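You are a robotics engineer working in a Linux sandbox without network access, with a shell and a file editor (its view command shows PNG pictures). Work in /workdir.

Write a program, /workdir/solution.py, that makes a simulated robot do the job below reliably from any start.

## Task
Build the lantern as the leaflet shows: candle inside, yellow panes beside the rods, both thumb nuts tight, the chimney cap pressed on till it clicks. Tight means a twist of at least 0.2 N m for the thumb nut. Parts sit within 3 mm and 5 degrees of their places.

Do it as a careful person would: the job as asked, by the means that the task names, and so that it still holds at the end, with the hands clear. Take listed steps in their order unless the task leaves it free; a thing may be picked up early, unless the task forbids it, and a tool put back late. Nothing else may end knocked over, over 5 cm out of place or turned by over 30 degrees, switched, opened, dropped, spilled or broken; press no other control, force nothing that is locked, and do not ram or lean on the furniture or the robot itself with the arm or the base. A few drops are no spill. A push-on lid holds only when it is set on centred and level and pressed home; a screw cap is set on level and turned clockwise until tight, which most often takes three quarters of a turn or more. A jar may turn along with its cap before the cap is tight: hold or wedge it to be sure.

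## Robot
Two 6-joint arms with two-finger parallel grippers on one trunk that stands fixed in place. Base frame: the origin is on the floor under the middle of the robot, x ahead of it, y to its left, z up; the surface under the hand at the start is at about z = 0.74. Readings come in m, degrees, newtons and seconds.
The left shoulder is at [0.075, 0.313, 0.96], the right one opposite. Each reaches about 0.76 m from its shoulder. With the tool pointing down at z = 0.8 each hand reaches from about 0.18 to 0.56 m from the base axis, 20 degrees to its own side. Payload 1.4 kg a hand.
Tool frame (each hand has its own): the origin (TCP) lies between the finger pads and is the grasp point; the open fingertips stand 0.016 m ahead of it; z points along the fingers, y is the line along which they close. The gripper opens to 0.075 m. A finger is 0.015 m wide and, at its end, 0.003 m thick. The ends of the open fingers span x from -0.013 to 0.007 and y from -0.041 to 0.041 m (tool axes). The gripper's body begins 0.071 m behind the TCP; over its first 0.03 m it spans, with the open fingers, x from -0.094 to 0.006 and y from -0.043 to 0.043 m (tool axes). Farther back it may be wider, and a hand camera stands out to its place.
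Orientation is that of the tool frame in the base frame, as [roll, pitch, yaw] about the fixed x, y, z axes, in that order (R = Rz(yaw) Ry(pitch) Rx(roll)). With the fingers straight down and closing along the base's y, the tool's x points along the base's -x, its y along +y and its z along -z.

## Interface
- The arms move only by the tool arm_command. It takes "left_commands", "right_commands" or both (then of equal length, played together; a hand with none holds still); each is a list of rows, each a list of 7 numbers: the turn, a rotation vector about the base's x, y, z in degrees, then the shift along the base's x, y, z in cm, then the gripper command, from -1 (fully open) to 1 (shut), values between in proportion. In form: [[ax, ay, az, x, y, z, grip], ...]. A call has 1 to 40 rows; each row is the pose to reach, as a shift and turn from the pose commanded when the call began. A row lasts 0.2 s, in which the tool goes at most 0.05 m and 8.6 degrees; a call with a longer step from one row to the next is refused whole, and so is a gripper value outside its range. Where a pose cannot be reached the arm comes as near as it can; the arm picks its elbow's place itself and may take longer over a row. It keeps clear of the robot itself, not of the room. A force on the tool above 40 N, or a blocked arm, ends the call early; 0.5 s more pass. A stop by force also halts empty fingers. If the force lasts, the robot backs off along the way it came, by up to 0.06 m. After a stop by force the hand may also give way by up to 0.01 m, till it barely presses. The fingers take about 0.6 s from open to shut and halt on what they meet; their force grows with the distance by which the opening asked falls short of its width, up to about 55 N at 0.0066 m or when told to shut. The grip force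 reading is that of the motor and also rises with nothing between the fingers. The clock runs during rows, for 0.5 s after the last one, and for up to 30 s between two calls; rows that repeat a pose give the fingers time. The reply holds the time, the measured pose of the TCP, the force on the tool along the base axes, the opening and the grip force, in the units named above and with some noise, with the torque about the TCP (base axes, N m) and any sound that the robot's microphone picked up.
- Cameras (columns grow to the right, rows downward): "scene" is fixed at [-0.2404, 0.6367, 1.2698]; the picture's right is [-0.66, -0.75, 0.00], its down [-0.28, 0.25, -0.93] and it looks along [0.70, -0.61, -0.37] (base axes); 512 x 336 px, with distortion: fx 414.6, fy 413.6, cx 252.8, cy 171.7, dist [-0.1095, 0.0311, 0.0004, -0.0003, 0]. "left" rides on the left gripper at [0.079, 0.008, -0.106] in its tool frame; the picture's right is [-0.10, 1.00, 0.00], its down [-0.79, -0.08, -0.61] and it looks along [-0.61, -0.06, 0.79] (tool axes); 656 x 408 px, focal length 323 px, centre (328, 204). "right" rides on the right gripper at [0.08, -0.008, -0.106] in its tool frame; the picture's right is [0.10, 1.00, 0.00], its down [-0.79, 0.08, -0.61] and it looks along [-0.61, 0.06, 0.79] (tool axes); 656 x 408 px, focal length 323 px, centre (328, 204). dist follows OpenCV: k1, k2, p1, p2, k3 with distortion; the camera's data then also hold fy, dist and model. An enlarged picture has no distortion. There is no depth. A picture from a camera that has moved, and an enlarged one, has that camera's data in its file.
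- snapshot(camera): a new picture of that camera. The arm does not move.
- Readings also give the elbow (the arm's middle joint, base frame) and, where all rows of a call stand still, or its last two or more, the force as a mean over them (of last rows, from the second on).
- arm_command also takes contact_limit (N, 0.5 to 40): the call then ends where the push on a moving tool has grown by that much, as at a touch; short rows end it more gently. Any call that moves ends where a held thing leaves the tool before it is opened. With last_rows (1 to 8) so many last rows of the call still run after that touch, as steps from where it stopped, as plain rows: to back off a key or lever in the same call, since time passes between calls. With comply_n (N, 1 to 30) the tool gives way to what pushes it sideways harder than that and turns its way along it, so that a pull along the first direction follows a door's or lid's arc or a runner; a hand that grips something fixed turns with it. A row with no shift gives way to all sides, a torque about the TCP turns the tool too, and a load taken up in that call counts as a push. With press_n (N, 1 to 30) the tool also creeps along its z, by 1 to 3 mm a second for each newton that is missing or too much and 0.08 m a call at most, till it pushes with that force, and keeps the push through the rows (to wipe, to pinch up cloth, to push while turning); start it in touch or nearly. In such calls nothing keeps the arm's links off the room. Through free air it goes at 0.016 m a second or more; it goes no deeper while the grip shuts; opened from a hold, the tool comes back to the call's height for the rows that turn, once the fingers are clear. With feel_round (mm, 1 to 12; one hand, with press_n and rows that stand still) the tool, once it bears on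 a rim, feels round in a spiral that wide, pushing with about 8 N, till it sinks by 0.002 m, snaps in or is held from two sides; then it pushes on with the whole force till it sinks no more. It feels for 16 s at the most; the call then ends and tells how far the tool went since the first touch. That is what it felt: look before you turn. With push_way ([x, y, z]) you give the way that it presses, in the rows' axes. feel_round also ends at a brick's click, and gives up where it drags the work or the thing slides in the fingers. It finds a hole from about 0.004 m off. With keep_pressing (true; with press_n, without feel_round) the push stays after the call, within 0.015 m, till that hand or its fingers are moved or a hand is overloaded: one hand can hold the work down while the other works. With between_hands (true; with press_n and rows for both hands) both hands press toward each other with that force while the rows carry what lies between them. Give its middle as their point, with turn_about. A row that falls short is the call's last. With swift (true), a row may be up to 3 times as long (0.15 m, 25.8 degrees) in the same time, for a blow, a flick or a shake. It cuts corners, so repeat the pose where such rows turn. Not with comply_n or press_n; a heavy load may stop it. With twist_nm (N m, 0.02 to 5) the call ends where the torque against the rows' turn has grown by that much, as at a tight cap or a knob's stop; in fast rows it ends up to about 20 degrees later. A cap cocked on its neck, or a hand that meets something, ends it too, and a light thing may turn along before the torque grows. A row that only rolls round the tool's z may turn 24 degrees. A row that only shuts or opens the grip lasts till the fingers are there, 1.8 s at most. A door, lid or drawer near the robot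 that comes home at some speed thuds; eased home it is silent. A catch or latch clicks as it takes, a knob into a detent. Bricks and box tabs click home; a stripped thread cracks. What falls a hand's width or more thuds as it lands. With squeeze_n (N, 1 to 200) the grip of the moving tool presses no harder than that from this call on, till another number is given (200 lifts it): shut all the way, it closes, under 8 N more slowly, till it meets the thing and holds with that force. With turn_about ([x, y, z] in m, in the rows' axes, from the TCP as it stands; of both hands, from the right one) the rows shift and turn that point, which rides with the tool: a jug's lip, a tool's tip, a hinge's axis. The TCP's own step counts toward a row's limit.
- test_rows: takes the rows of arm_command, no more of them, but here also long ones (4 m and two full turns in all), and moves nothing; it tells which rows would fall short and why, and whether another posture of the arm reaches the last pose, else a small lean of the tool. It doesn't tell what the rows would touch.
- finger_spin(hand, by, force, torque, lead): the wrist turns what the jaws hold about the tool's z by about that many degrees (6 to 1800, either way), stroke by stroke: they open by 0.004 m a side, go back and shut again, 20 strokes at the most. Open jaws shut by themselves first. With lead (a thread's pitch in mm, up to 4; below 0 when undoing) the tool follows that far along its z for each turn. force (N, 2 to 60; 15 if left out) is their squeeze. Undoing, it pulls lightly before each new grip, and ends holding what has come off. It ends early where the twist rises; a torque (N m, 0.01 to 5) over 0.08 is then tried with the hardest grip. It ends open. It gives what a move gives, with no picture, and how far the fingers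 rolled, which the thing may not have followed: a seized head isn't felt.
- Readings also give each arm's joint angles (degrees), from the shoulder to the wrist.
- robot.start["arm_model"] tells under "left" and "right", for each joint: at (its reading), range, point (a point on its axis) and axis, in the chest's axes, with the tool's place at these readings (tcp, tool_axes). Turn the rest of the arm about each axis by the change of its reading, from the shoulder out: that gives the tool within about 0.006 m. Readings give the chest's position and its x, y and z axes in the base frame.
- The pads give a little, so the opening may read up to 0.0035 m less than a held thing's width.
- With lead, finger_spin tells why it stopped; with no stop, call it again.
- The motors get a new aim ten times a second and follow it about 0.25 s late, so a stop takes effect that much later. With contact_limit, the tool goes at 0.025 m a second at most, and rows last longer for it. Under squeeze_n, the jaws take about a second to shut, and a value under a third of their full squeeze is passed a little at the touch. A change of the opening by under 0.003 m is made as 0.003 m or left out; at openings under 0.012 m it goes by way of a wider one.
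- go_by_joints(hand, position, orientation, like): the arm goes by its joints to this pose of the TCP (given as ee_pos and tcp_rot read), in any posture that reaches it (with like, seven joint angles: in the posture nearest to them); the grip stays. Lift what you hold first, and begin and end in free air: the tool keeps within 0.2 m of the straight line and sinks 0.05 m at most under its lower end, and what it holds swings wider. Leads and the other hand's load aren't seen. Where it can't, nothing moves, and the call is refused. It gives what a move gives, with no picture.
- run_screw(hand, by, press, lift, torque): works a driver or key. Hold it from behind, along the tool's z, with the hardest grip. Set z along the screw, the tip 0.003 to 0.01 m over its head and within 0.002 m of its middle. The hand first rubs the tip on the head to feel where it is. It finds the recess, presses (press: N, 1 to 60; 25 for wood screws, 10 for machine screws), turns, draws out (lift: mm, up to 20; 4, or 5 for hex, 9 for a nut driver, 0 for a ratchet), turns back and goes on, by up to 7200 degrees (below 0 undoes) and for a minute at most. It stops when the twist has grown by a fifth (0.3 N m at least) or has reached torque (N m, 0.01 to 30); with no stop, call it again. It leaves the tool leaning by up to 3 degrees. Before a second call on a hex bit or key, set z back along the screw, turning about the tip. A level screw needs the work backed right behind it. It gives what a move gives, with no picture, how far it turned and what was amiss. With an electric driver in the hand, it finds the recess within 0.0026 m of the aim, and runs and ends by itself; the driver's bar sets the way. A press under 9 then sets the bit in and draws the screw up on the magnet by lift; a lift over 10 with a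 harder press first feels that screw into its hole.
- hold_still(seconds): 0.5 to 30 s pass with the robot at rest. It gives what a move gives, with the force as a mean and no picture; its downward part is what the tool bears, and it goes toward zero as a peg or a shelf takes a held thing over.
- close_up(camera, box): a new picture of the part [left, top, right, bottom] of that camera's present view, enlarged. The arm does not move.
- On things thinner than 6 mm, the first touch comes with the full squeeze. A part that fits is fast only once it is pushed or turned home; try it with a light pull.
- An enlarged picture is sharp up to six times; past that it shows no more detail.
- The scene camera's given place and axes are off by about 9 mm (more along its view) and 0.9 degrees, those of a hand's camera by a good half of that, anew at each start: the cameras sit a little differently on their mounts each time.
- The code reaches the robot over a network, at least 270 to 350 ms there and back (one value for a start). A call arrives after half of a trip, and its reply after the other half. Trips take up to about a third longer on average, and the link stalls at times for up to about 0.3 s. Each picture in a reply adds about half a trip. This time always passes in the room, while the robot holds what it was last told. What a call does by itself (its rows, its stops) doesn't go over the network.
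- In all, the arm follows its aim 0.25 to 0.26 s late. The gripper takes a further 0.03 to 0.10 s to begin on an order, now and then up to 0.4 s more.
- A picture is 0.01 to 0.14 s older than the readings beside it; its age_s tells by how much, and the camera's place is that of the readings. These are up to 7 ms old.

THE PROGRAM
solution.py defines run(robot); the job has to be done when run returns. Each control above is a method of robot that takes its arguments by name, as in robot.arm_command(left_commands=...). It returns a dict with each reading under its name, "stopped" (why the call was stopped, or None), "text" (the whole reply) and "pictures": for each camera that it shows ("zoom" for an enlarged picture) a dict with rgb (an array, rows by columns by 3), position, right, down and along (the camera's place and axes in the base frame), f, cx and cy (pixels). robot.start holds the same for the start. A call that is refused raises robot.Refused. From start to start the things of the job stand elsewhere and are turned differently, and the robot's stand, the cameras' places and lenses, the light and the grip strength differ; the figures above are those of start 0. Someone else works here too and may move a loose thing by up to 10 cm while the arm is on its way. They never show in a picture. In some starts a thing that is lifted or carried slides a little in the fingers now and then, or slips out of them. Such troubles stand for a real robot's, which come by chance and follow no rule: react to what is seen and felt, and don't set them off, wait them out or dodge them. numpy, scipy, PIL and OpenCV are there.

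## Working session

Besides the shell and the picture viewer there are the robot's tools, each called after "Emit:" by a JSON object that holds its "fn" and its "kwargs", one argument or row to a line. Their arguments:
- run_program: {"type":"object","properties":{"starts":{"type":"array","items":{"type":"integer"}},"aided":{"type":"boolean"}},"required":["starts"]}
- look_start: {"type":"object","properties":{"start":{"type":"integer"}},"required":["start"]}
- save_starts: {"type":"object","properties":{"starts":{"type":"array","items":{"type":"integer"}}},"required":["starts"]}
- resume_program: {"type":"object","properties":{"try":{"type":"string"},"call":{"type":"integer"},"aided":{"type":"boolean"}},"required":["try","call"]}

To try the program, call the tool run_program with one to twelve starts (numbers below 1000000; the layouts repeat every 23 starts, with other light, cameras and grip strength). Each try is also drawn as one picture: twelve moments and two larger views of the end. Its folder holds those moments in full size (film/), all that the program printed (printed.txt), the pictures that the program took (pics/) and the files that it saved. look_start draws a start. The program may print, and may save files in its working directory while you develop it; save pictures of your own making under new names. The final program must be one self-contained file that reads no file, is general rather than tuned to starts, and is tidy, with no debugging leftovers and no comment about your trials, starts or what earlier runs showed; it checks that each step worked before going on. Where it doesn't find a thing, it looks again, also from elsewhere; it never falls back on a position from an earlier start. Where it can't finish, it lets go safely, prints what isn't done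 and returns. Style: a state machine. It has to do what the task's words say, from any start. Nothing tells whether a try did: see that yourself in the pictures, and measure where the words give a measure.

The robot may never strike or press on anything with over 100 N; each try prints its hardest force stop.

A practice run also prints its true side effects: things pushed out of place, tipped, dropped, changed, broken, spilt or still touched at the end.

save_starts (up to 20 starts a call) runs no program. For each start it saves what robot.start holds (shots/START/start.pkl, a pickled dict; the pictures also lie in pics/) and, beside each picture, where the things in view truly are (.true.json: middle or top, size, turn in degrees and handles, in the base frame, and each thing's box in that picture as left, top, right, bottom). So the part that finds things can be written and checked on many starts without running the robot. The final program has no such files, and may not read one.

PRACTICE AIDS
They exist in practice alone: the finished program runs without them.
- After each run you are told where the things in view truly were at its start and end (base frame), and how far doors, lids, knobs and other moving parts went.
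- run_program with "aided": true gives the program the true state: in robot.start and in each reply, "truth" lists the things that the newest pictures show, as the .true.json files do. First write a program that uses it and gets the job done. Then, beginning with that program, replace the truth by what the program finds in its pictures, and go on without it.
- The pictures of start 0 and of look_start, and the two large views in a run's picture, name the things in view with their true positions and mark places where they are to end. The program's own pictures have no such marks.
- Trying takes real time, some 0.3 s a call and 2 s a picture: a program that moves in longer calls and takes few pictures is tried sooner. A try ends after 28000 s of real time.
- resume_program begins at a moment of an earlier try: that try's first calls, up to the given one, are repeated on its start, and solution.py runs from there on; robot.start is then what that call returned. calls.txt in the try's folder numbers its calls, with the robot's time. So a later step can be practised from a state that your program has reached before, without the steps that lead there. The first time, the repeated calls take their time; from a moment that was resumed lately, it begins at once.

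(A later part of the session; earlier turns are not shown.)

```bash
cd /workdir && cat src/00_head* src/10_geometry* src/20_kinematics* src/30_shapes*
```

```text
"""Builds the glass lantern of the leaflet."""

import itertools
import math
from collections import namedtuple
from contextlib import suppress
from functools import cached_property, lru_cache

import cv2
import numpy as np
from numpy.lib.stride_tricks import sliding_window_view
from scipy.sparse.csgraph import dijkstra
from scipy.spatial import ConvexHull
from scipy.spatial.distance import cdist
from scipy.spatial.transform import Rotation

cv2.setNumThreads(1)
# ---------------------------------------------------------------- geometry
# Lengths are in metres and angles in degrees; a pose is a 4 x 4 matrix.

X, Y, Z = np.eye(3)
MM = 1e-3


def vec(*values):
    return np.array(values, float)


def length(v):
    return float(np.linalg.norm(v))


def unit(v):
    return np.asarray(v, float) / np.linalg.norm(v, axis=-1, keepdims=True)


def level(v):
    """The horizontal part of a vector."""
    return vec(v[0], v[1], 0)


def turn(rotvec):
    """Rotation matrix of a rotation vector."""
    return cv2.Rodrigues(np.radians(np.asarray(rotvec, float)))[0]


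def turn_of(R):
    """Rotation vector of a rotation matrix."""
    return Rotation.from_matrix(R[:3, :3]).as_rotvec(degrees=True)


def pose(p=(0, 0, 0), R=None):
    T = np.eye(4)
    T[:3, 3] = p
    if R is not None:
        T[:3, :3] = R
    return T


def flat_pose(x, y, z, yaw):
    return pose((x, y, z), turn(Z * yaw))


def origin(T):
    return T[:3, 3].copy()


def inverse(T):
    return pose(-T[:3, :3].T @ T[:3, 3], T[:3, :3].T)


def apply(T, points):
    return np.asarray(points, float) @ T[:3, :3].T + T[:3, 3]


def shifted(T, shift):
    return pose(T[:3, 3] + shift, T[:3, :3])


def rise(T, height):
    return shifted(T, Z * height)


def turned(T, R, about):
    """T turned by the rotation R about a point."""
    return pose(about + R @ (T[:3, 3] - about), R @ T[:3, :3])


def nudged(T, step):
    """T moved by a step (shift, then turn) along and about its own axes."""
    return T @ pose(step[:3], turn(step[3:]))


def step_between(A, B):
    """The step that nudges A onto B."""
    D = inverse(A) @ B
    return np.r_[D[:3, 3], turn_of(D)]


def between(A, B, share):
    return nudged(A, share * step_between(A, B))


def near(A, B, shift, angle):
    step = step_between(A, B)
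    return length(step[:3]) < shift and length(step[3:]) < angle


def wrap(angle, period=360.0):
    return (angle + period / 2) % period - period / 2


def heading(v):
    return math.degrees(math.atan2(v[1], v[0]))


def yaw_of(T):
    return heading(T[:3, 0])


def toward(azimuth, elevation=0.0):
    a, e = math.radians(azimuth), math.radians(elevation)
    return vec(math.cos(a) * math.cos(e), math.sin(a) * math.cos(e), math.sin(e))


def angle_between(a, b):
    return math.degrees(math.acos(np.clip(unit(a) @ unit(b), -1, 1)))


def lean_of(T):
    return angle_between(T[:3, 2], Z)


def swing(a, b):
    """The shortest rotation that takes direction a to direction b."""
    axis = np.cross(unit(a), unit(b))
    if length(axis) < 1e-9:
        axis = np.cross(a, X if abs(unit(a)[0]) < 0.9 else Y)
    return turn(unit(axis) * angle_between(a, b))


def spread(shift, angle):
    """The covariance of a pose that is so uncertain along and about its own axes."""
    return np.diag(np.r_[np.ones(3) * shift, np.ones(3) * angle] ** 2)
# ---------------------------------------------------------------- arm kinematics

ROOTS = {"left": vec(0.06, 0.3, 0.96), "right": vec(0.06, -0.3, 0.96)}
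SHOULDER_OUT, UPPER_ARM, FOREARM, WRIST_DROP = 0.02, 0.264, vec(0.245, 0, 0.06), 0.0739
WRIST_TO_TCP = vec(0.044, 0, 0.1663)
FINGERS_DOWN = np.diag([-1.0, 1.0, -1.0])
JOINT_LOW, JOINT_HIGH = vec(-84, -25, 30, -87, -87, -117), vec(84, 105, 150, 87, 87, 117)
JOINT_STRIDE = vec(3.5, 3.5, 4, 5, 6, 7)
JOINT_SPRING = np.radians(vec(80, 80, 80, 20, 10, 10))


def tool_axes(yaw, tilt=0.0):
    """Fingers down with the camera behind them, then tipped forward and turned to a heading."""
    return turn(Z * yaw) @ turn(-Y * tilt) @ FINGERS_DOWN


def chain(hand, q):
    """The tool's pose, and a point on and the direction of each joint's axis."""
    plane = turn(Z * q[0])
    shoulder = ROOTS[hand] + plane[:, 0] * SHOULDER_OUT
    elbow = shoulder + toward(q[0], 90 - q[1]) * UPPER_ARM
    wrist = elbow + plane @ turn(Y * (q[1] + q[2] - 90)) @ FOREARM
    pitched = plane @ turn(Y * (q[1] + q[2] + q[3] - 180))
    centre = wrist - pitched[:, 2] * WRIST_DROP
    rolled = pitched @ turn(X * q[4])
    R = rolled @ turn(Z * q[5]) @ FINGERS_DOWN
    points = np.array([ROOTS[hand], shoulder, elbow, wrist, centre, centre])
    axes = np.array([Z, plane[:, 1], plane[:, 1], plane[:, 1], pitched[:, 0], rolled[:, 2]])
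    return pose(centre + R @ WRIST_TO_TCP, R), points, axes


def forward(hand, q):
    return chain(hand, q)[0]


def backward(hand, T):
    """Joint angles for a pose of the tool; out of reach, the elbow comes out straight."""
    centre = T[:3, 3] - T[:3, :3] @ WRIST_TO_TCP - ROOTS[hand]
    bearing = heading(centre)
    M = turn(-Z * bearing) @ T[:3, :3] @ FINGERS_DOWN
    pitch = math.atan2(M[0, 2], M[2, 2])
    out = math.hypot(centre[0], centre[1]) - SHOULDER_OUT + WRIST_DROP * math.sin(pitch)
    up = centre[2] + WRIST_DROP * math.cos(pitch)
    fore = math.hypot(FOREARM[0], FOREARM[2])
    cosine = (out ** 2 + up ** 2 - UPPER_ARM ** 2 - fore ** 2) / (2 * UPPER_ARM * fore)
    bend = math.acos(max(-1, min(1, cosine)))
    lift = math.atan2(out, up) - math.atan2(fore * math.sin(bend), UPPER_ARM + fore * math.cos(bend))
    elbow = bend + math.atan2(FOREARM[2], FOREARM[0])
    rest = (lift, elbow, pitch + math.pi - lift - elbow,
            math.asin(max(-1, min(1, -M[1, 2]))), math.atan2(M[1, 0], M[1, 1]))
    return np.r_[bearing, np.degrees(rest)]


def joint_room(q):
    """How far the joints are from their nearest limit."""
    return float(np.minimum(q - JOINT_LOW, JOINT_HIGH - q).min())


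def limbs(hand, q):
    """Points along the forearm, the wrist and the gripper's body."""
    T, points, _ = chain(hand, q)
    knots = np.vstack([points[2:5], apply(T, (-0.044, 0, -0.08))])
    return np.linspace(knots[:-1], knots[1:], 7).reshape(-1, 3)


def fold_room(hand, q):
    """How far the hand's camera stays from its own upper arm."""
    T, points, _ = chain(hand, q)
    return cdist([apply(T, (0.08, 0, -0.115))], np.linspace(*points[1:3], 14)).min() - 0.07


def joint_torques(hand, q, force, at):
    """What a force, acting at a point given in the tool's frame, puts on the joints."""
    T, points, axes = chain(hand, q)
    return (np.cross(apply(T, at) - points, force) * axes).sum(1)
# ---------------------------------------------------------------- edge models


class Shape:
    """A rigid part as a set of edges, and of convex solids that hide edges and can be hit.
    Of a smooth one only the outline shows reliably."""

    def __init__(self, smooth=False):
        self.lines, self.circles, self.cones, self.solids = [], [], [], []
        self.smooth = smooth

    def path(self, corners):
        self.lines += list(zip(corners, corners[1:]))
        return self

    def loop(self, corners):
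        return self.path([*corners, corners[0]])

    def circle(self, radius, z, centre=(0, 0)):
        self.circles.append((vec(*centre, z), radius))
        return self

    def solid(self, corners):
        planes = np.unique(ConvexHull(corners).equations.round(6), axis=0)
        self.solids.append((np.asarray(corners, float), planes))
        return self

    def stack(self, levels, centre=(0, 0)):
        """A square-cut solid through levels of (half x, half y, z)."""
        rings = np.array([rectangle(a, b, z, centre) for a, b, z in levels])
        self.loop(rings[0]).loop(rings[-1])
        for k in range(4):
            self.path(rings[:, k])
        return self.solid(np.vstack(rings))

    def lathe(self, levels, centre=(0, 0), rims=(0, -1)):
        """A round solid through levels of (radius, z)."""
        for k in rims:
            self.circle(*levels[k], centre)
        for (r0, z0), (r1, z1) in zip(levels, levels[1:]):
            self.cones.append((vec(*centre, z0), r0, vec(*centre, z1), r1))
        spokes = np.array([toward(a) for a in range(0, 360, 10 if self.smooth else 20)])
        return self.solid(np.vstack([vec(*centre, z) + r * spokes for r, z in levels]))

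    def scaled(self, factor):
        other = Shape(self.smooth)
        other.lines = [(np.multiply(a, factor), np.multiply(b, factor)) for a, b in self.lines]
        other.circles = [(c * factor, r * factor) for c, r in self.circles]
        other.cones = [tuple(v * factor for v in cone) for cone in self.cones]
        other.solids = [(c * factor, p * (1, 1, 1, factor)) for c, p in self.solids]
        return other

    def add(self, other, T):
        """Take in another shape, which stands upright at the pose T."""
        self.lines += list(apply(T, np.reshape(other.lines, (-1, 2, 3))))
        self.circles += [(apply(T, c), r) for c, r in other.circles]
        self.cones += [(apply(T, a), r0, apply(T, b), r1) for a, r0, b, r1 in other.cones]
        self.solids += [(apply(T, c), p @ inverse(T)) for c, p in other.solids]
        return self

    @cached_property
    def corners(self):
        return np.vstack([corners for corners, _ in self.solids])

    @cached_property
    def middle(self):
        return (self.corners.min(0) + self.corners.max(0)) / 2

    @cached_property
    def extent(self):
        return self.corners.max(0) - self.middle

    @cached_property
    def radius(self):
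        return np.linalg.norm(self.corners - self.middle, axis=1).max()

    @cached_property
    def skin(self):
        """Points spread over the solids' surfaces."""
        lines = [corners[[face[k - 1], face[k]]] for corners, _ in self.solids
                 for face in ConvexHull(corners).simplices for k in range(3)]
        points = np.vstack([self.corners, spread_along(lines, 8 * MM)[0]])
        return points[np.unique((points / (3 * MM)).round(), axis=0, return_index=True)[1]]

    def samples(self, eye, spacing):
        """Points on the edges as seen from the eye, and the edges' directions there."""
        points, ways = ([part] for part in spread_along(self.lines + self._outlines(eye), spacing))
        for centre, radius in self.circles:
            a = np.linspace(0, 2 * np.pi, max(10, int(2 * np.pi * radius / spacing)), False)
            points.append(centre + radius * np.column_stack([np.cos(a), np.sin(a), 0 * a]))
            ways.append(np.column_stack([-np.sin(a), np.cos(a), 0 * a]))
        return np.vstack(points), np.vstack(ways)

    def _outlines(self, eye):
        lines = []
        for a, r0, b, r1 in self.cones:
            v = eye - a
            grazing = (r0 + (r1 - r0) * v[2] / (b[2] - a[2])) / max(math.hypot(*v[:2]), 1e-9)
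            if abs(grazing) < 1:
                for side in (-1, 1):
                    spoke = toward(heading(v) + side * math.degrees(math.acos(grazing)))
                    lines.append((a + r0 * spoke, b + r1 * spoke))
        return lines

    def hides(self, eye, points, margin):
        """Which points lie behind the solids, these being grown by the margin."""
        hidden = np.zeros(len(points), bool)
        rays = points - eye
        miss = np.linalg.norm(np.cross(unit(rays), self.middle - eye), axis=1)
        near = miss < self.radius + 2 * abs(margin)
        if near.any():
            for _, planes in self.solids:
                start = planes[:, :3] @ eye + planes[:, 3] - margin
                rate = planes[:, :3] @ rays[near].T
                at = -start[:, None] / np.where(np.abs(rate) < 1e-12, 1e-12, rate)
                enter = np.where(rate < 0, at, 0).max(0)
                leave = np.where(rate >= 0, at, 1).min(0)
                hidden[near] |= enter < np.minimum(leave, 1)
        return hidden

    def distance(self, points):
        """About how far each point lies outside the solids."""
        return np.min([(planes[:, :3] @ points.T + planes[:, 3:]).max(0)
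                       for _, planes in self.solids], axis=0)


def spread_along(lines, spacing):
    """Evenly spaced points on straight lines, and the lines' directions there."""
    lines = np.array(lines, float).reshape(-1, 2, 3)
    spans = lines[:, 1] - lines[:, 0]
    counts = (np.linalg.norm(spans, axis=1) / spacing).astype(int) + 1
    line = np.repeat(np.arange(len(lines)), counts)
    share = (np.arange(len(line)) - (np.cumsum(counts) - counts)[line] + 0.5) / counts[line]
    return lines[line, 0] + share[:, None] * spans[line], unit(spans)[line]


def gap_between(a, A, b, B, limit):
    """The gap between shape a at pose A and shape b at pose B, as far as it is under the limit."""
    gap = limit
    if length(apply(A, a.middle) - apply(B, b.middle)) < a.radius + b.radius + limit:
        for one, other, T in ((a, b, inverse(B) @ A), (b, a, inverse(A) @ B)):
            points = apply(T, one.skin)
            points = points[(np.abs(points - other.middle) < other.extent + limit).all(1)]
            if len(points):
                gap = min(gap, other.distance(points).min())
    return gap


def rectangle(a, b, z, centre=(0, 0)):
    return vec(*centre, z) + np.array([(a, b, 0), (-a, b, 0), (-a, -b, 0), (a, -b, 0)])
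```

```bash
cd /workdir && cat src/35_parts* src/40_vision*
```

```text
# ---------------------------------------------------------------- the parts
# Each part's frame has its origin in the middle of its underside, with z up.
# The shapes are drawn in millimetres.

TABLE = 0.74
SIDES = (-1, 1)
QUARTERS = list(itertools.product(SIDES, SIDES))
RACK_ROW = (-69, -23, 23, 69)


def make_base():
    shape = Shape().stack([(94, 67, 0), (94, 67, 5)]).stack([(92, 65, 5), (92, 65, 24)])
    for i, j in QUARTERS:
        shape.loop(rectangle(7.4, 7.4, 24, (50 * i, 50 * j)))
    for i in SIDES:
        shape.lathe([(6.5, 24), (6.5, 130)], (80.1 * i, 0))
        shape.lathe([(3, 130), (3, 146)], (80.1 * i, 0), rims=(-1,))
    return shape.lathe([(23, 24), (23, 34)]).circle(19.5, 34).scaled(MM)


def make_post():
    def bar(half, taper, centre):
        tip = half - taper
        shape.stack([(tip, tip, 0), (half, half, 5), (half, half, 119), (tip, tip, 124)], centre)
    shape = Shape()
    bar(3, 0.95, (0, 0))
    for i, j in QUARTERS:
        bar(2.57, 1.08, (4.43 * i, 4.43 * j))
    return shape.scaled(MM)


def make_pane():
    shape = Shape()
    half = (45, 0), (46.5, 2), (46.5, 103), (45, 105)
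    rim = [*half, *((-x, z) for x, z in half[::-1])]
    for side in SIDES:
        shape.loop([vec(x, 1.5 * side, z) for x, z in rim])
    return shape.solid([a for a, _ in shape.lines]).scaled(MM)


def make_roof():
    shape = Shape().stack([(94, 67, 0), (94, 67, 4)]).stack([(48, 56.1, 4), (17, 17, 28.1)])
    shape.lathe([(15, 28.1), (15, 53.8)])
    shape.lathe([(11.5, 53.8), (11.5, 59.5), (10.3, 62.6)], rims=(0, 2))
    return shape.circle(4, 4, (80, 0)).circle(4, 4, (-80, 0)).scaled(MM)


def make_rack():
    shape = Shape().stack([(95, 95, 0), (95, 95, 10)])
    shape.stack([(88, 15.8, 10), (88, 15.8, 34)], (0, -66))
    for x in RACK_ROW:
        shape.loop(rectangle(8, 8, 34, (x, -66)))
        shape.stack([(7.5, 45, 10), (7.5, 45, 30)], (x, 40))
    return shape.scaled(MM)


@lru_cache(maxsize=None)
def make_hand(half, camera=False):
    """The gripper in its tool frame, for half its opening; its edges are those its camera sees."""
    shape = Shape()
    for side in SIDES:
        tip, knuckle, root, outer, heel = (
            [vec(x, side * (y + half), z) for x, y, z in corners] for corners in (
                [(-7.7, -0.2, 14.8), (6, 0, 16), (6, 2.8, 16), (-7.7, 2.7, 14.8)],
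                [(6.1, 0.3, -11.4), (6.2, 7.6, -11.4), (-28.5, 1, -11.4), (-28.5, 6, -11.4)],
                [(8.2, 20, -63.1), (8.2, 4, -63.1), (-66, 2, -55), (-70, 22, -63)],
                [(6.2, 25.2, -53.2)],
                [(-44.7, 1.3, -30.6)]))
        shape.path(heel + tip[:3] + knuckle[1:2] + outer).path(root[:2])
        shape.solid(tip + knuckle).solid(knuckle + outer + root)
    shape.solid(np.vstack([rectangle(51, max(43, half + 25), z, (-44, 0)) for z in (-65, -101)]))
    shape.solid(np.vstack([rectangle(34, 34, z, (-44, 0)) for z in (-101, -250)]))
    if camera:
        lens = pose((80, 0, -106), turn(-Y * 37.5))
        shape.solid(apply(lens, np.vstack([rectangle(22, 30, z) for z in (3, -28)])))
        shape.solid(np.vstack([rectangle(50, 12, z, (40, 0)) for z in (-122, -140)]))
    return shape.scaled(MM)


def hand_shape(opening, camera=False):
    return make_hand(round(opening / MM * 2) / 4, camera)


BASE, POST, PANE, ROOF, RACK = make_base(), make_post(), make_pane(), make_roof(), make_rack()
CANDLE = Shape().lathe([(17.5, 0), (19, 1.6), (19, 58.5), (18.4, 59.8)]).scaled(MM)
NUT = Shape().lathe([(12.8, 5), (12.8, 15.1)]).lathe([(7, 0), (7, 5)], rims=(0,))
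NUT = NUT.circle(3.3, 15.1).scaled(MM)
CAP = Shape(smooth=True).lathe([(17, 0), (17, 13.8), (12.2, 20.6), (1, 24)], rims=(0, 1, 2)).scaled(MM)
FASTENERS, THREAD, PITCH = (NUT, CAP), 6.3 * MM, 1 * MM
BOARD = Shape().stack([(110, 110, 0), (110, 110, 10)]).scaled(MM)
TRUNK = Shape().stack([(60, 120, 885), (60, 120, 1300)]).scaled(MM)
PLATFORM = Shape().stack([(150, 500, 740), (150, 500, 885)]).scaled(MM)

# How a thing looks and how it is held. spin: the turn that leaves it as it was, 0 if it is round;
# leans: the angles at which it may come to rest; weight and squeeze in newtons; hold: the point by
# which it is gripped; sides: the turn between the ways to grip it there; width: its thickness
# there; depth: how far along the fingers that point comes to lie (these in millimetres).
Kind = namedtuple("Kind", "name shape colours spin leans weight squeeze hold sides width depth")
KINDS = {row[0]: Kind(*row) for row in (
    ("base", BASE, ("green",), 180, (0,), 13, 200, (80.1, 0, 84), 15, 13, -3),
    ("rack", RACK, ("wood", "brass", "red"), 360, (0,), 5, 200, (-70, -66, 25), 180, 32, 7),
    ("board", BOARD, ("wood",), 90, (0,), 0, None, None, None, None, None),
    ("candle", CANDLE, ("white", "grey"), 0, (0, 70, 90), 0.6, 25, (0, 0, 40), 15, 38, 6),
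    ("post", POST, ("brass",), 90, (0, 90), 1.4, 200, (0, 0, 110), 90, 14, 5),
    ("red pane", PANE, ("red",), 180, (0,), 0.7, 25, (0, 0, 88), 180, 3, 5),
    ("yellow pane", PANE, ("brass",), 180, (0,), 0.7, 25, (0, 0, 88), 180, 3, 5),
    ("roof", ROOF, ("green",), 180, (0,), 1.7, 200, (0, 0, 41), 10, 30, 8),
    ("nut", NUT, ("brass",), 0, (0, 22, 52, 90, 180), 0.4, 30, (0, 0, 10), 15, 25, 10),
    ("cap", CAP, ("brass",), 0, (0, 20, 35, 90, 180), 0.5, 30, (0, 0, 8), 15, 34, 11))}
# ---------------------------------------------------------------- pictures

LINEAR = ((np.arange(256) / 255) ** 2.2).astype(np.float32)
EDGE_FLOOR = 0.025
DIRECTIONS = 8
PAD = 64

Blocker = namedtuple("Blocker", "shape pose margin")
Fit = namedtuple("Fit", "pose info share count")


class Picture:
    """A picture of a hand camera; place is the camera's pose and slack how far that may be off."""

    def __init__(self, data, place, slack=1.5 * MM):
        self.rgb = np.ascontiguousarray(np.asarray(data["rgb"])[:, :, :3])
        self.f = float(data["f"])
        self.centre = vec(data["cx"] - 0.5, data["cy"] - 0.5)
        self.size = vec(*self.rgb.shape[1::-1])
        self.place, self.slack, self.blockers = place, slack, []
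        self.clear = np.ones(self.rgb.shape[:2], np.uint8)
        self.fields = {}
        r, g, b = cv2.split(cv2.GaussianBlur(cv2.LUT(self.rgb, LINEAR), (0, 0), 0.8))
        self.tones = cv2.merge([(r + g + b) / 3, 1.2 * (r - g), 0.7 * ((r + g) / 2 - b)])
        self.brightness = cv2.GaussianBlur(self.tones[:, :, 0], (0, 0), 1.0) + 0.02

    @property
    def eye(self):
        return self.place[:3, 3]

    def local(self, points):
        return (np.asarray(points, float) - self.eye) @ self.place[:3, :3]

    def pixels(self, points):
        seen = self.local(points)
        return seen[..., :2] / np.maximum(seen[..., 2:], 1e-3) * self.f + self.centre

    def rays(self, pixels):
        flat = (np.asarray(pixels, float) - self.centre) / self.f
        return np.concatenate([flat, np.ones_like(flat[..., :1])], axis=-1) @ self.place[:3, :3].T

    def at_height(self, pixels, z):
        rays = self.rays(pixels)
        return self.eye + rays * (z - self.eye[2]) / np.minimum(rays[..., 2:], -1e-3)

    def outline(self, shape, T):
        """The pixels that a shape covers."""
        mask = np.zeros_like(self.clear)
        for corners, _ in shape.solids:
            pixels = self.pixels(apply(T, corners)).clip(-2e4, 2e4)
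            cv2.fillConvexPoly(mask, cv2.convexHull(pixels.round().astype(np.int32)), 1)
        return mask

    def mask_out(self, shape, T, margin):
        gap = cv2.distanceTransform(1 - self.outline(shape, T), cv2.DIST_L2, 3)
        self.clear[gap < margin] = 0

    def shows(self, pixels):
        inside = ((pixels > 3) & (pixels < self.size - 4)).all(-1)
        u, v = np.where(inside[:, None], pixels, 0).round().astype(int).T
        return inside & (self.clear[v, u] > 0)

    def edges_near(self, pixels, normals, reach, keep=3):
        """Offsets and strengths of the strongest edges along each normal."""
        pitch = max(0.5, reach / 24)
        offsets = np.arange(-reach - pitch, reach + 1.5 * pitch, pitch)
        along = normals[:, None, ::-1] * (1, -1)
        line = pixels[:, None] + normals[:, None] * offsets[:, None]
        profile = sum(sample(self.tones, line + k * along) for k in (-1.5, 0, 1.5)) / 3
        change = np.linalg.norm(np.gradient(profile, pitch, axis=1), axis=2)
        before, here, after = change[:, :-2], change[:, 1:-1], change[:, 2:]
        strength = here / sample(self.brightness, line[:, 1:-1])
        peak = (here > before) & (here >= after) & (strength > EDGE_FLOOR)
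        peak &= strength > 0.2 * strength.max(1, keepdims=True)
        bend = np.minimum(before - 2 * here + after, -1e-9)
        place = offsets[1:-1] + 0.5 * pitch * (before - after) / bend
        best = np.argsort(-strength * peak, axis=1)[:, :keep]
        return (np.take_along_axis(np.where(peak, place, 1e6), best, 1),
                np.take_along_axis(strength, best, 1))

    @cached_property
    def colours(self):
        """A mask for each material's colour."""
        r, g, b = cv2.split(np.log(cv2.GaussianBlur(self.rgb, (0, 0), 0.8).astype(np.float32) + 6))
        red, yellow = r - g + 0.03, g - b - 0.02
        brass = (yellow - np.maximum(red, 0) > 0.25) & (red > -0.2)
        grey = (np.abs(red - 0.02) < 0.17) & (np.abs(yellow - 0.05) < 0.17)
        weight = (grey & (self.clear > 0)).astype(np.float32)
        window = (int(self.f / 4),) * 2
        table = cv2.blur(g * weight, window) / (cv2.blur(weight, window) + 1e-6)
        return {"green": (red < -0.17) & (yellow > 0.03),
                "brass": brass,
                "wood": (red > 0.14) & (yellow > 0.12) & ~brass & (red - yellow < 0.2),
                "red": (red > 0.4) & (red - yellow > 0.3),
                "grey": grey,
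                "white": grey & (g > table + 0.14)}

    def redness(self, points):
        colours = sample(self.rgb, self.pixels(points)[None])[0] + 6.0
        return float(np.median(np.log(colours[:, 0] / colours[:, 1])))

    def unclaimed(self, but=None):
        """The pixels that neither the fingers nor any known thing, but for one shape, may cover."""
        outlines = (self.outline(other.shape, other.pose) for other in self.blockers if other.shape is not but)
        return cv2.dilate(sum(outlines, 1 - self.clear), np.ones((9, 9), np.uint8)) == 0

    def coloured(self, shape, T, colours, within):
        """The share of a shape's pixels within a mask that have one of the colours."""
        inside = (self.outline(shape, T) > 0) & within
        fitting = np.any([self.colours[colour][inside] for colour in colours], axis=0)
        return fitting.sum() / (inside.sum() + 10)

    @cached_property
    def edges(self):
        """Strength (0 to 1) and direction of the edge at each pixel."""
        gx = cv2.Sobel(self.tones, cv2.CV_32F, 1, 0, scale=1 / 8)
        gy = cv2.Sobel(self.tones, cv2.CV_32F, 0, 1, scale=1 / 8)
        xx, yy, xy = (np.einsum("ijk,ijk->ij", a, b) for a, b in ((gx, gx), (gy, gy), (gx, gy)))
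        strength = np.sqrt(xx + yy) / self.brightness
        strength = np.clip((strength - EDGE_FLOOR) / (3 * EDGE_FLOOR), 0, 1) * self.clear
        return strength, np.arctan2(2 * xy, xx - yy)

    def field(self, scale):
        """For each direction a shrunken map that is high on its edges and zero on average."""
        if scale not in self.fields:
            strength, doubled = self.edges
            maps = []
            for k in range(DIRECTIONS):
                m = strength * np.clip(3 * np.cos(doubled - 2 * np.pi * k / DIRECTIONS) - 1.6, 0, 1)
                if scale > 1:
                    m = cv2.dilate(m, np.ones((scale, scale), np.uint8))
                    m = cv2.resize(m, None, fx=1 / scale, fy=1 / scale, interpolation=cv2.INTER_AREA)
                m = cv2.GaussianBlur(m, (0, 0), 0.7) - 0.7 * cv2.blur(m, (11, 11))
                maps.append(np.pad(m, 2 * PAD))
            self.fields[scale] = np.array(maps, np.float32)
        return self.fields[scale]


def sample(image, pixels):
    return cv2.remap(image, pixels.astype(np.float32), None, cv2.INTER_LINEAR,
                     borderMode=cv2.BORDER_REPLICATE)


def hidden(eye, points, blockers):
    """Which of the points something hides."""
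    covered = np.zeros(len(points), bool)
    for other in blockers:
        back = inverse(other.pose)
        covered |= other.shape.hides(apply(back, eye), apply(back, points), other.margin)
    return covered


def facing_edges(picture, shape, T, spacing=6.0):
    """Points and directions (in the shape's frame) of the edges that nothing hides."""
    eye = apply(inverse(T), picture.eye)
    points, ways = shape.samples(eye, spacing * length(shape.middle - eye) / picture.f)
    beyond = 2 * points - eye if shape.smooth else points
    keep = ~shape.hides(eye, beyond, -0.12 * MM) & (picture.local(apply(T, points))[:, 2] > 0.02)
    keep &= np.abs((ways * unit(points - eye)).sum(1)) < 0.985
    points, ways = points[keep], ways[keep]
    keep = ~hidden(picture.eye, apply(T, points), picture.blockers)
    return points[keep], ways[keep]


def edge_pixels(picture, T, points, ways):
    pixels = picture.pixels(apply(T, points))
    along = unit(picture.pixels(apply(T, points + 1e-4 * ways)) - pixels + 1e-12)
    return pixels, along[:, ::-1] * (1, -1)


def search(picture, shape, guesses, reach, scale=2, keep_height=True):
    """Slide each guessed pose over the picture by up to reach pixels; gives (score, pose) each."""
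    span = int(np.clip(reach / scale, 1, PAD))
    windows = sliding_window_view(picture.field(scale), (2 * span + 1,) * 2, axis=(1, 2))
    found = []
    for T in guesses:
        points, ways = facing_edges(picture, shape, T, spacing=3.0 * scale)
        pixels, normals = edge_pixels(picture, T, points, ways)
        near = ((pixels > -span * scale) & (pixels < picture.size + (span - 2) * scale)).all(1)
        if near.sum() < 8:
            found.append((0.0, T))
            continue
        u, v = ((pixels[near] + 0.5) / scale + 2 * PAD - span).astype(int).T
        k = np.round(np.arctan2(*normals[near].T[::-1]) / np.pi * DIRECTIONS).astype(int)
        scores = windows[k % DIRECTIONS, v, u].sum(0) / len(points)
        row, column = np.unravel_index(scores.argmax(), scores.shape)
        middle = apply(T, shape.middle)
        pixel = picture.pixels(middle) + (vec(column, row) - span) * scale
        if keep_height:
            moved = shifted(T, picture.at_height(pixel, middle[2]) - middle)
        else:
            moved = turned(T, swing(middle - picture.eye, picture.rays(pixel)), picture.eye)
        found.append((float(scores.max()), moved))
    return found


def best_first(found):
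    return sorted(found, key=lambda entry: -entry[0])


class EdgeMatch:
    """A shape's edge points paired with the edges that one picture shows near them."""

    def __init__(self, picture, shape, T, reach):
        points, ways = facing_edges(picture, shape, T)
        pixels, normals = edge_pixels(picture, T, points, ways)
        shown = picture.shows(pixels)
        self.picture, self.points, self.normals = picture, points[shown], normals[shown]
        self.targets = self.strengths = np.zeros((0, 1))
        if shown.any():
            offsets, self.strengths = picture.edges_near(pixels[shown], self.normals, reach)
            self.targets = (pixels * normals).sum(1)[shown, None] + offsets

    def misses(self, T):
        """For each point the distance to the nearest edge, and how clear that edge is."""
        here = (self.picture.pixels(apply(T, self.points)) * self.normals).sum(1)
        gaps = self.targets - here[:, None]
        nearest = np.arange(len(gaps)), np.abs(gaps).argmin(1)
        return gaps[nearest], np.minimum(self.strengths[nearest] / (3 * EDGE_FLOOR), 1)

    def hits(self, T):
        misses, clarity = self.misses(T)
        return clarity * np.clip(2 - np.abs(misses), 0, 1)

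    def rates(self, T):
        """Pixels that each point moves along its normal for a unit step of the pose."""
        seen = self.picture.local(apply(T, self.points))
        inward = -(self.normals * seen[:, :2]).sum(1) / seen[:, 2]
        push = np.column_stack([self.normals, inward]) * self.picture.f / seen[:, 2:]
        push = push @ self.picture.place[:3, :3].T @ T[:3, :3]
        return np.hstack([push, np.radians(np.cross(self.points, push))])

    def equations(self, T, width):
        rates, (misses, clarity) = self.rates(T), self.misses(T)
        weights = clarity / (1 + (misses / width) ** 2) ** 2 / max(width, 1.5) ** 2
        return rates.T @ (rates * weights[:, None]), rates.T @ (weights * misses)


def firmness(picture, shape, T):
    """How firmly a picture binds a pose, given its camera's slack and the doubt in its depth."""
    sight = apply(inverse(T), picture.eye) - shape.middle
    doubt = spread(picture.slack, 0.1 + 100 * picture.slack)
    doubt[:3, :3] += np.outer(sight, sight) * (0.12 * MM / shape.radius) ** 2
    return np.linalg.inv(doubt)


def fit_edges(pictures, shape, T, doubt, starts=None, reaches=(10, 5, 3)):
    """Refine the pose T, whose covariance is doubt, so that the shape's edges meet those in the
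    pictures; starts may tell for each picture about where it shows the shape."""
    prior, stiffness = T, np.linalg.inv(doubt)
    firm = [firmness(picture, shape, T) for picture in pictures]
    slips = [step_between(T, start) for start in starts or [T] * len(pictures)]
    for reach in reaches:
        matches = [EdgeMatch(picture, shape, nudged(T, slip), reach)
                   for picture, slip in zip(pictures, slips)]
        for width in np.geomspace(reach * 0.7, max(0.7, reach * 0.2), 5):
            info, pull, parts = np.zeros((6, 6)), stiffness @ step_between(T, prior), []
            for match, slip, C in zip(matches, slips, firm):
                H, b = match.equations(nudged(T, slip), width)
                give, b = np.linalg.inv(H + C), b + H @ slip
                info, pull = info + C @ give @ H, pull + C @ give @ b
                parts.append((give @ b, give @ H))
            step = np.linalg.solve(info + stiffness, pull)
            T, slips = nudged(T, step), [a - B @ step for a, B in parts]
    hits = np.concatenate([m.hits(nudged(T, slip)) for m, slip in zip(matches, slips)])
    return Fit(T, info, float(hits.sum() / max(len(hits), 1)), len(hits))


def locate(picture, shape, T, doubt, enough=0.88, rounds=3):
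    """The best fit of a shape near the pose T, starting from many poses within the doubt."""
    best = fit_edges([picture], shape, T, doubt, reaches=(10, 6, 4, 3))
    steps = np.random.default_rng(0).standard_normal((rounds, 24, 6)) @ np.linalg.cholesky(doubt).T
    middle = apply(T, shape.middle)
    scatter = picture.pixels([apply(nudged(T, step), shape.middle) for step in steps[0]])
    reach = np.clip(3.2 * (scatter - picture.pixels(middle)).std(0).max(), 8, 150)
    scale = int(np.clip(shape.radius * picture.f / length(middle - picture.eye) / 40, 1, 4))
    for number, batch in enumerate(steps):
        if best.share > enough:
            break
        centre = best.pose if number % 2 else T
        guesses = [nudged(centre, step * (0.5 if number % 2 else 1.3)) for step in batch]
        aim = apply(centre, shape.middle) - picture.eye
        guesses = [turned(G, swing(apply(G, shape.middle) - picture.eye, aim), picture.eye)
                   for G in [centre, *guesses]]
        for _, start in best_first(search(picture, shape, guesses, reach, scale, False))[:3]:
            fit = fit_edges([picture], shape, T, doubt, [start], (3 * scale + 2, 2 * scale + 2, 4, 3))
            best = max(best, fit, key=lambda f: merit(f, T, doubt))
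    return best


def lengthwise(pictures, shape, T):
    """The pose T of a long shape, slid along its z axis to where its ends fit best too."""
    def share(P):
        hits = np.concatenate([EdgeMatch(picture, shape, P, 3).hits(P) for picture in pictures])
        return hits.sum() / (len(hits) + 1)
    return max((T @ pose(Z * z * MM) for z in np.arange(-24, 25, 1.5)), key=share)


def merit(fit, T, doubt):
    """A fit's share, less a little if it is far from what was expected or rests on few edges."""
    step = step_between(T, fit.pose)
    return fit.share - 0.002 * step @ np.linalg.solve(doubt, step) - 3 / (fit.count + 3)


def post_axis(pictures, spot):
    """The middle and direction with which a post near a spot covers the most unclaimed brass."""
    gains, chance, half = [], np.random.default_rng(0), POST.extent[2]
    for picture in pictures:
        gain = np.where(picture.colours["brass"], 1, -0.5) * picture.unclaimed(RACK)
        gain = cv2.GaussianBlur(gain.astype(np.float32), (0, 0), 4 * MM * picture.f / length(spot - picture.eye))
        gains.append(np.pad(gain[1:-1, 1:-1], 1))
    axes = np.tile([spot, 0 * Z], (20000, 1, 1))
    for size in np.geomspace(1, 0.01, 12):
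        axes += chance.normal(size=axes.shape) * size * [[0.8 * half], [1]]
        axes[:, 1] = unit(axes[:, 1])
        axes[:, 0, 2] = np.maximum(axes[:, 0, 2], TABLE + half * np.abs(axes[:, 1, 2]))
        points, covered = axes[:, :1] + axes[:, 1:] * np.linspace(-half, half, 21)[:, None], 1
        for picture, gain in zip(pictures, gains):
            across = np.linalg.norm(np.cross(axes[:, 1], unit(spot - picture.eye)), axis=1)
            covered *= 1 + across * sample(gain, picture.pixels(points)).mean(1)
        axes = axes[np.argsort(-covered)[:len(axes) // 20]].repeat(20, axis=0)
    return axes[0]


def post_fits(pictures, spot):
    """Fits of a post that has fallen anyhow near a spot, rolled one way after the other."""
    middle, way = post_axis(pictures, spot)
    doubt = spread(4 * MM, vec(1.5, 1.5, 5))
    for roll in range(0, 90, 15):
        R = swing(Z, way * np.sign(way[2])) @ turn(Z * (heading(way) + roll))
        T = pose(middle - R @ POST.middle, R)
        starts = [lengthwise([picture], POST, locate(picture, POST, T, doubt, 0.8).pose) for picture in pictures]
        fit = fit_edges(pictures, POST, T, doubt, starts, (4, 3, 3))
        yield fit._replace(share=fit.share * min(1, fit.count / 250))
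        if fit.share > 0.9:
            break
```

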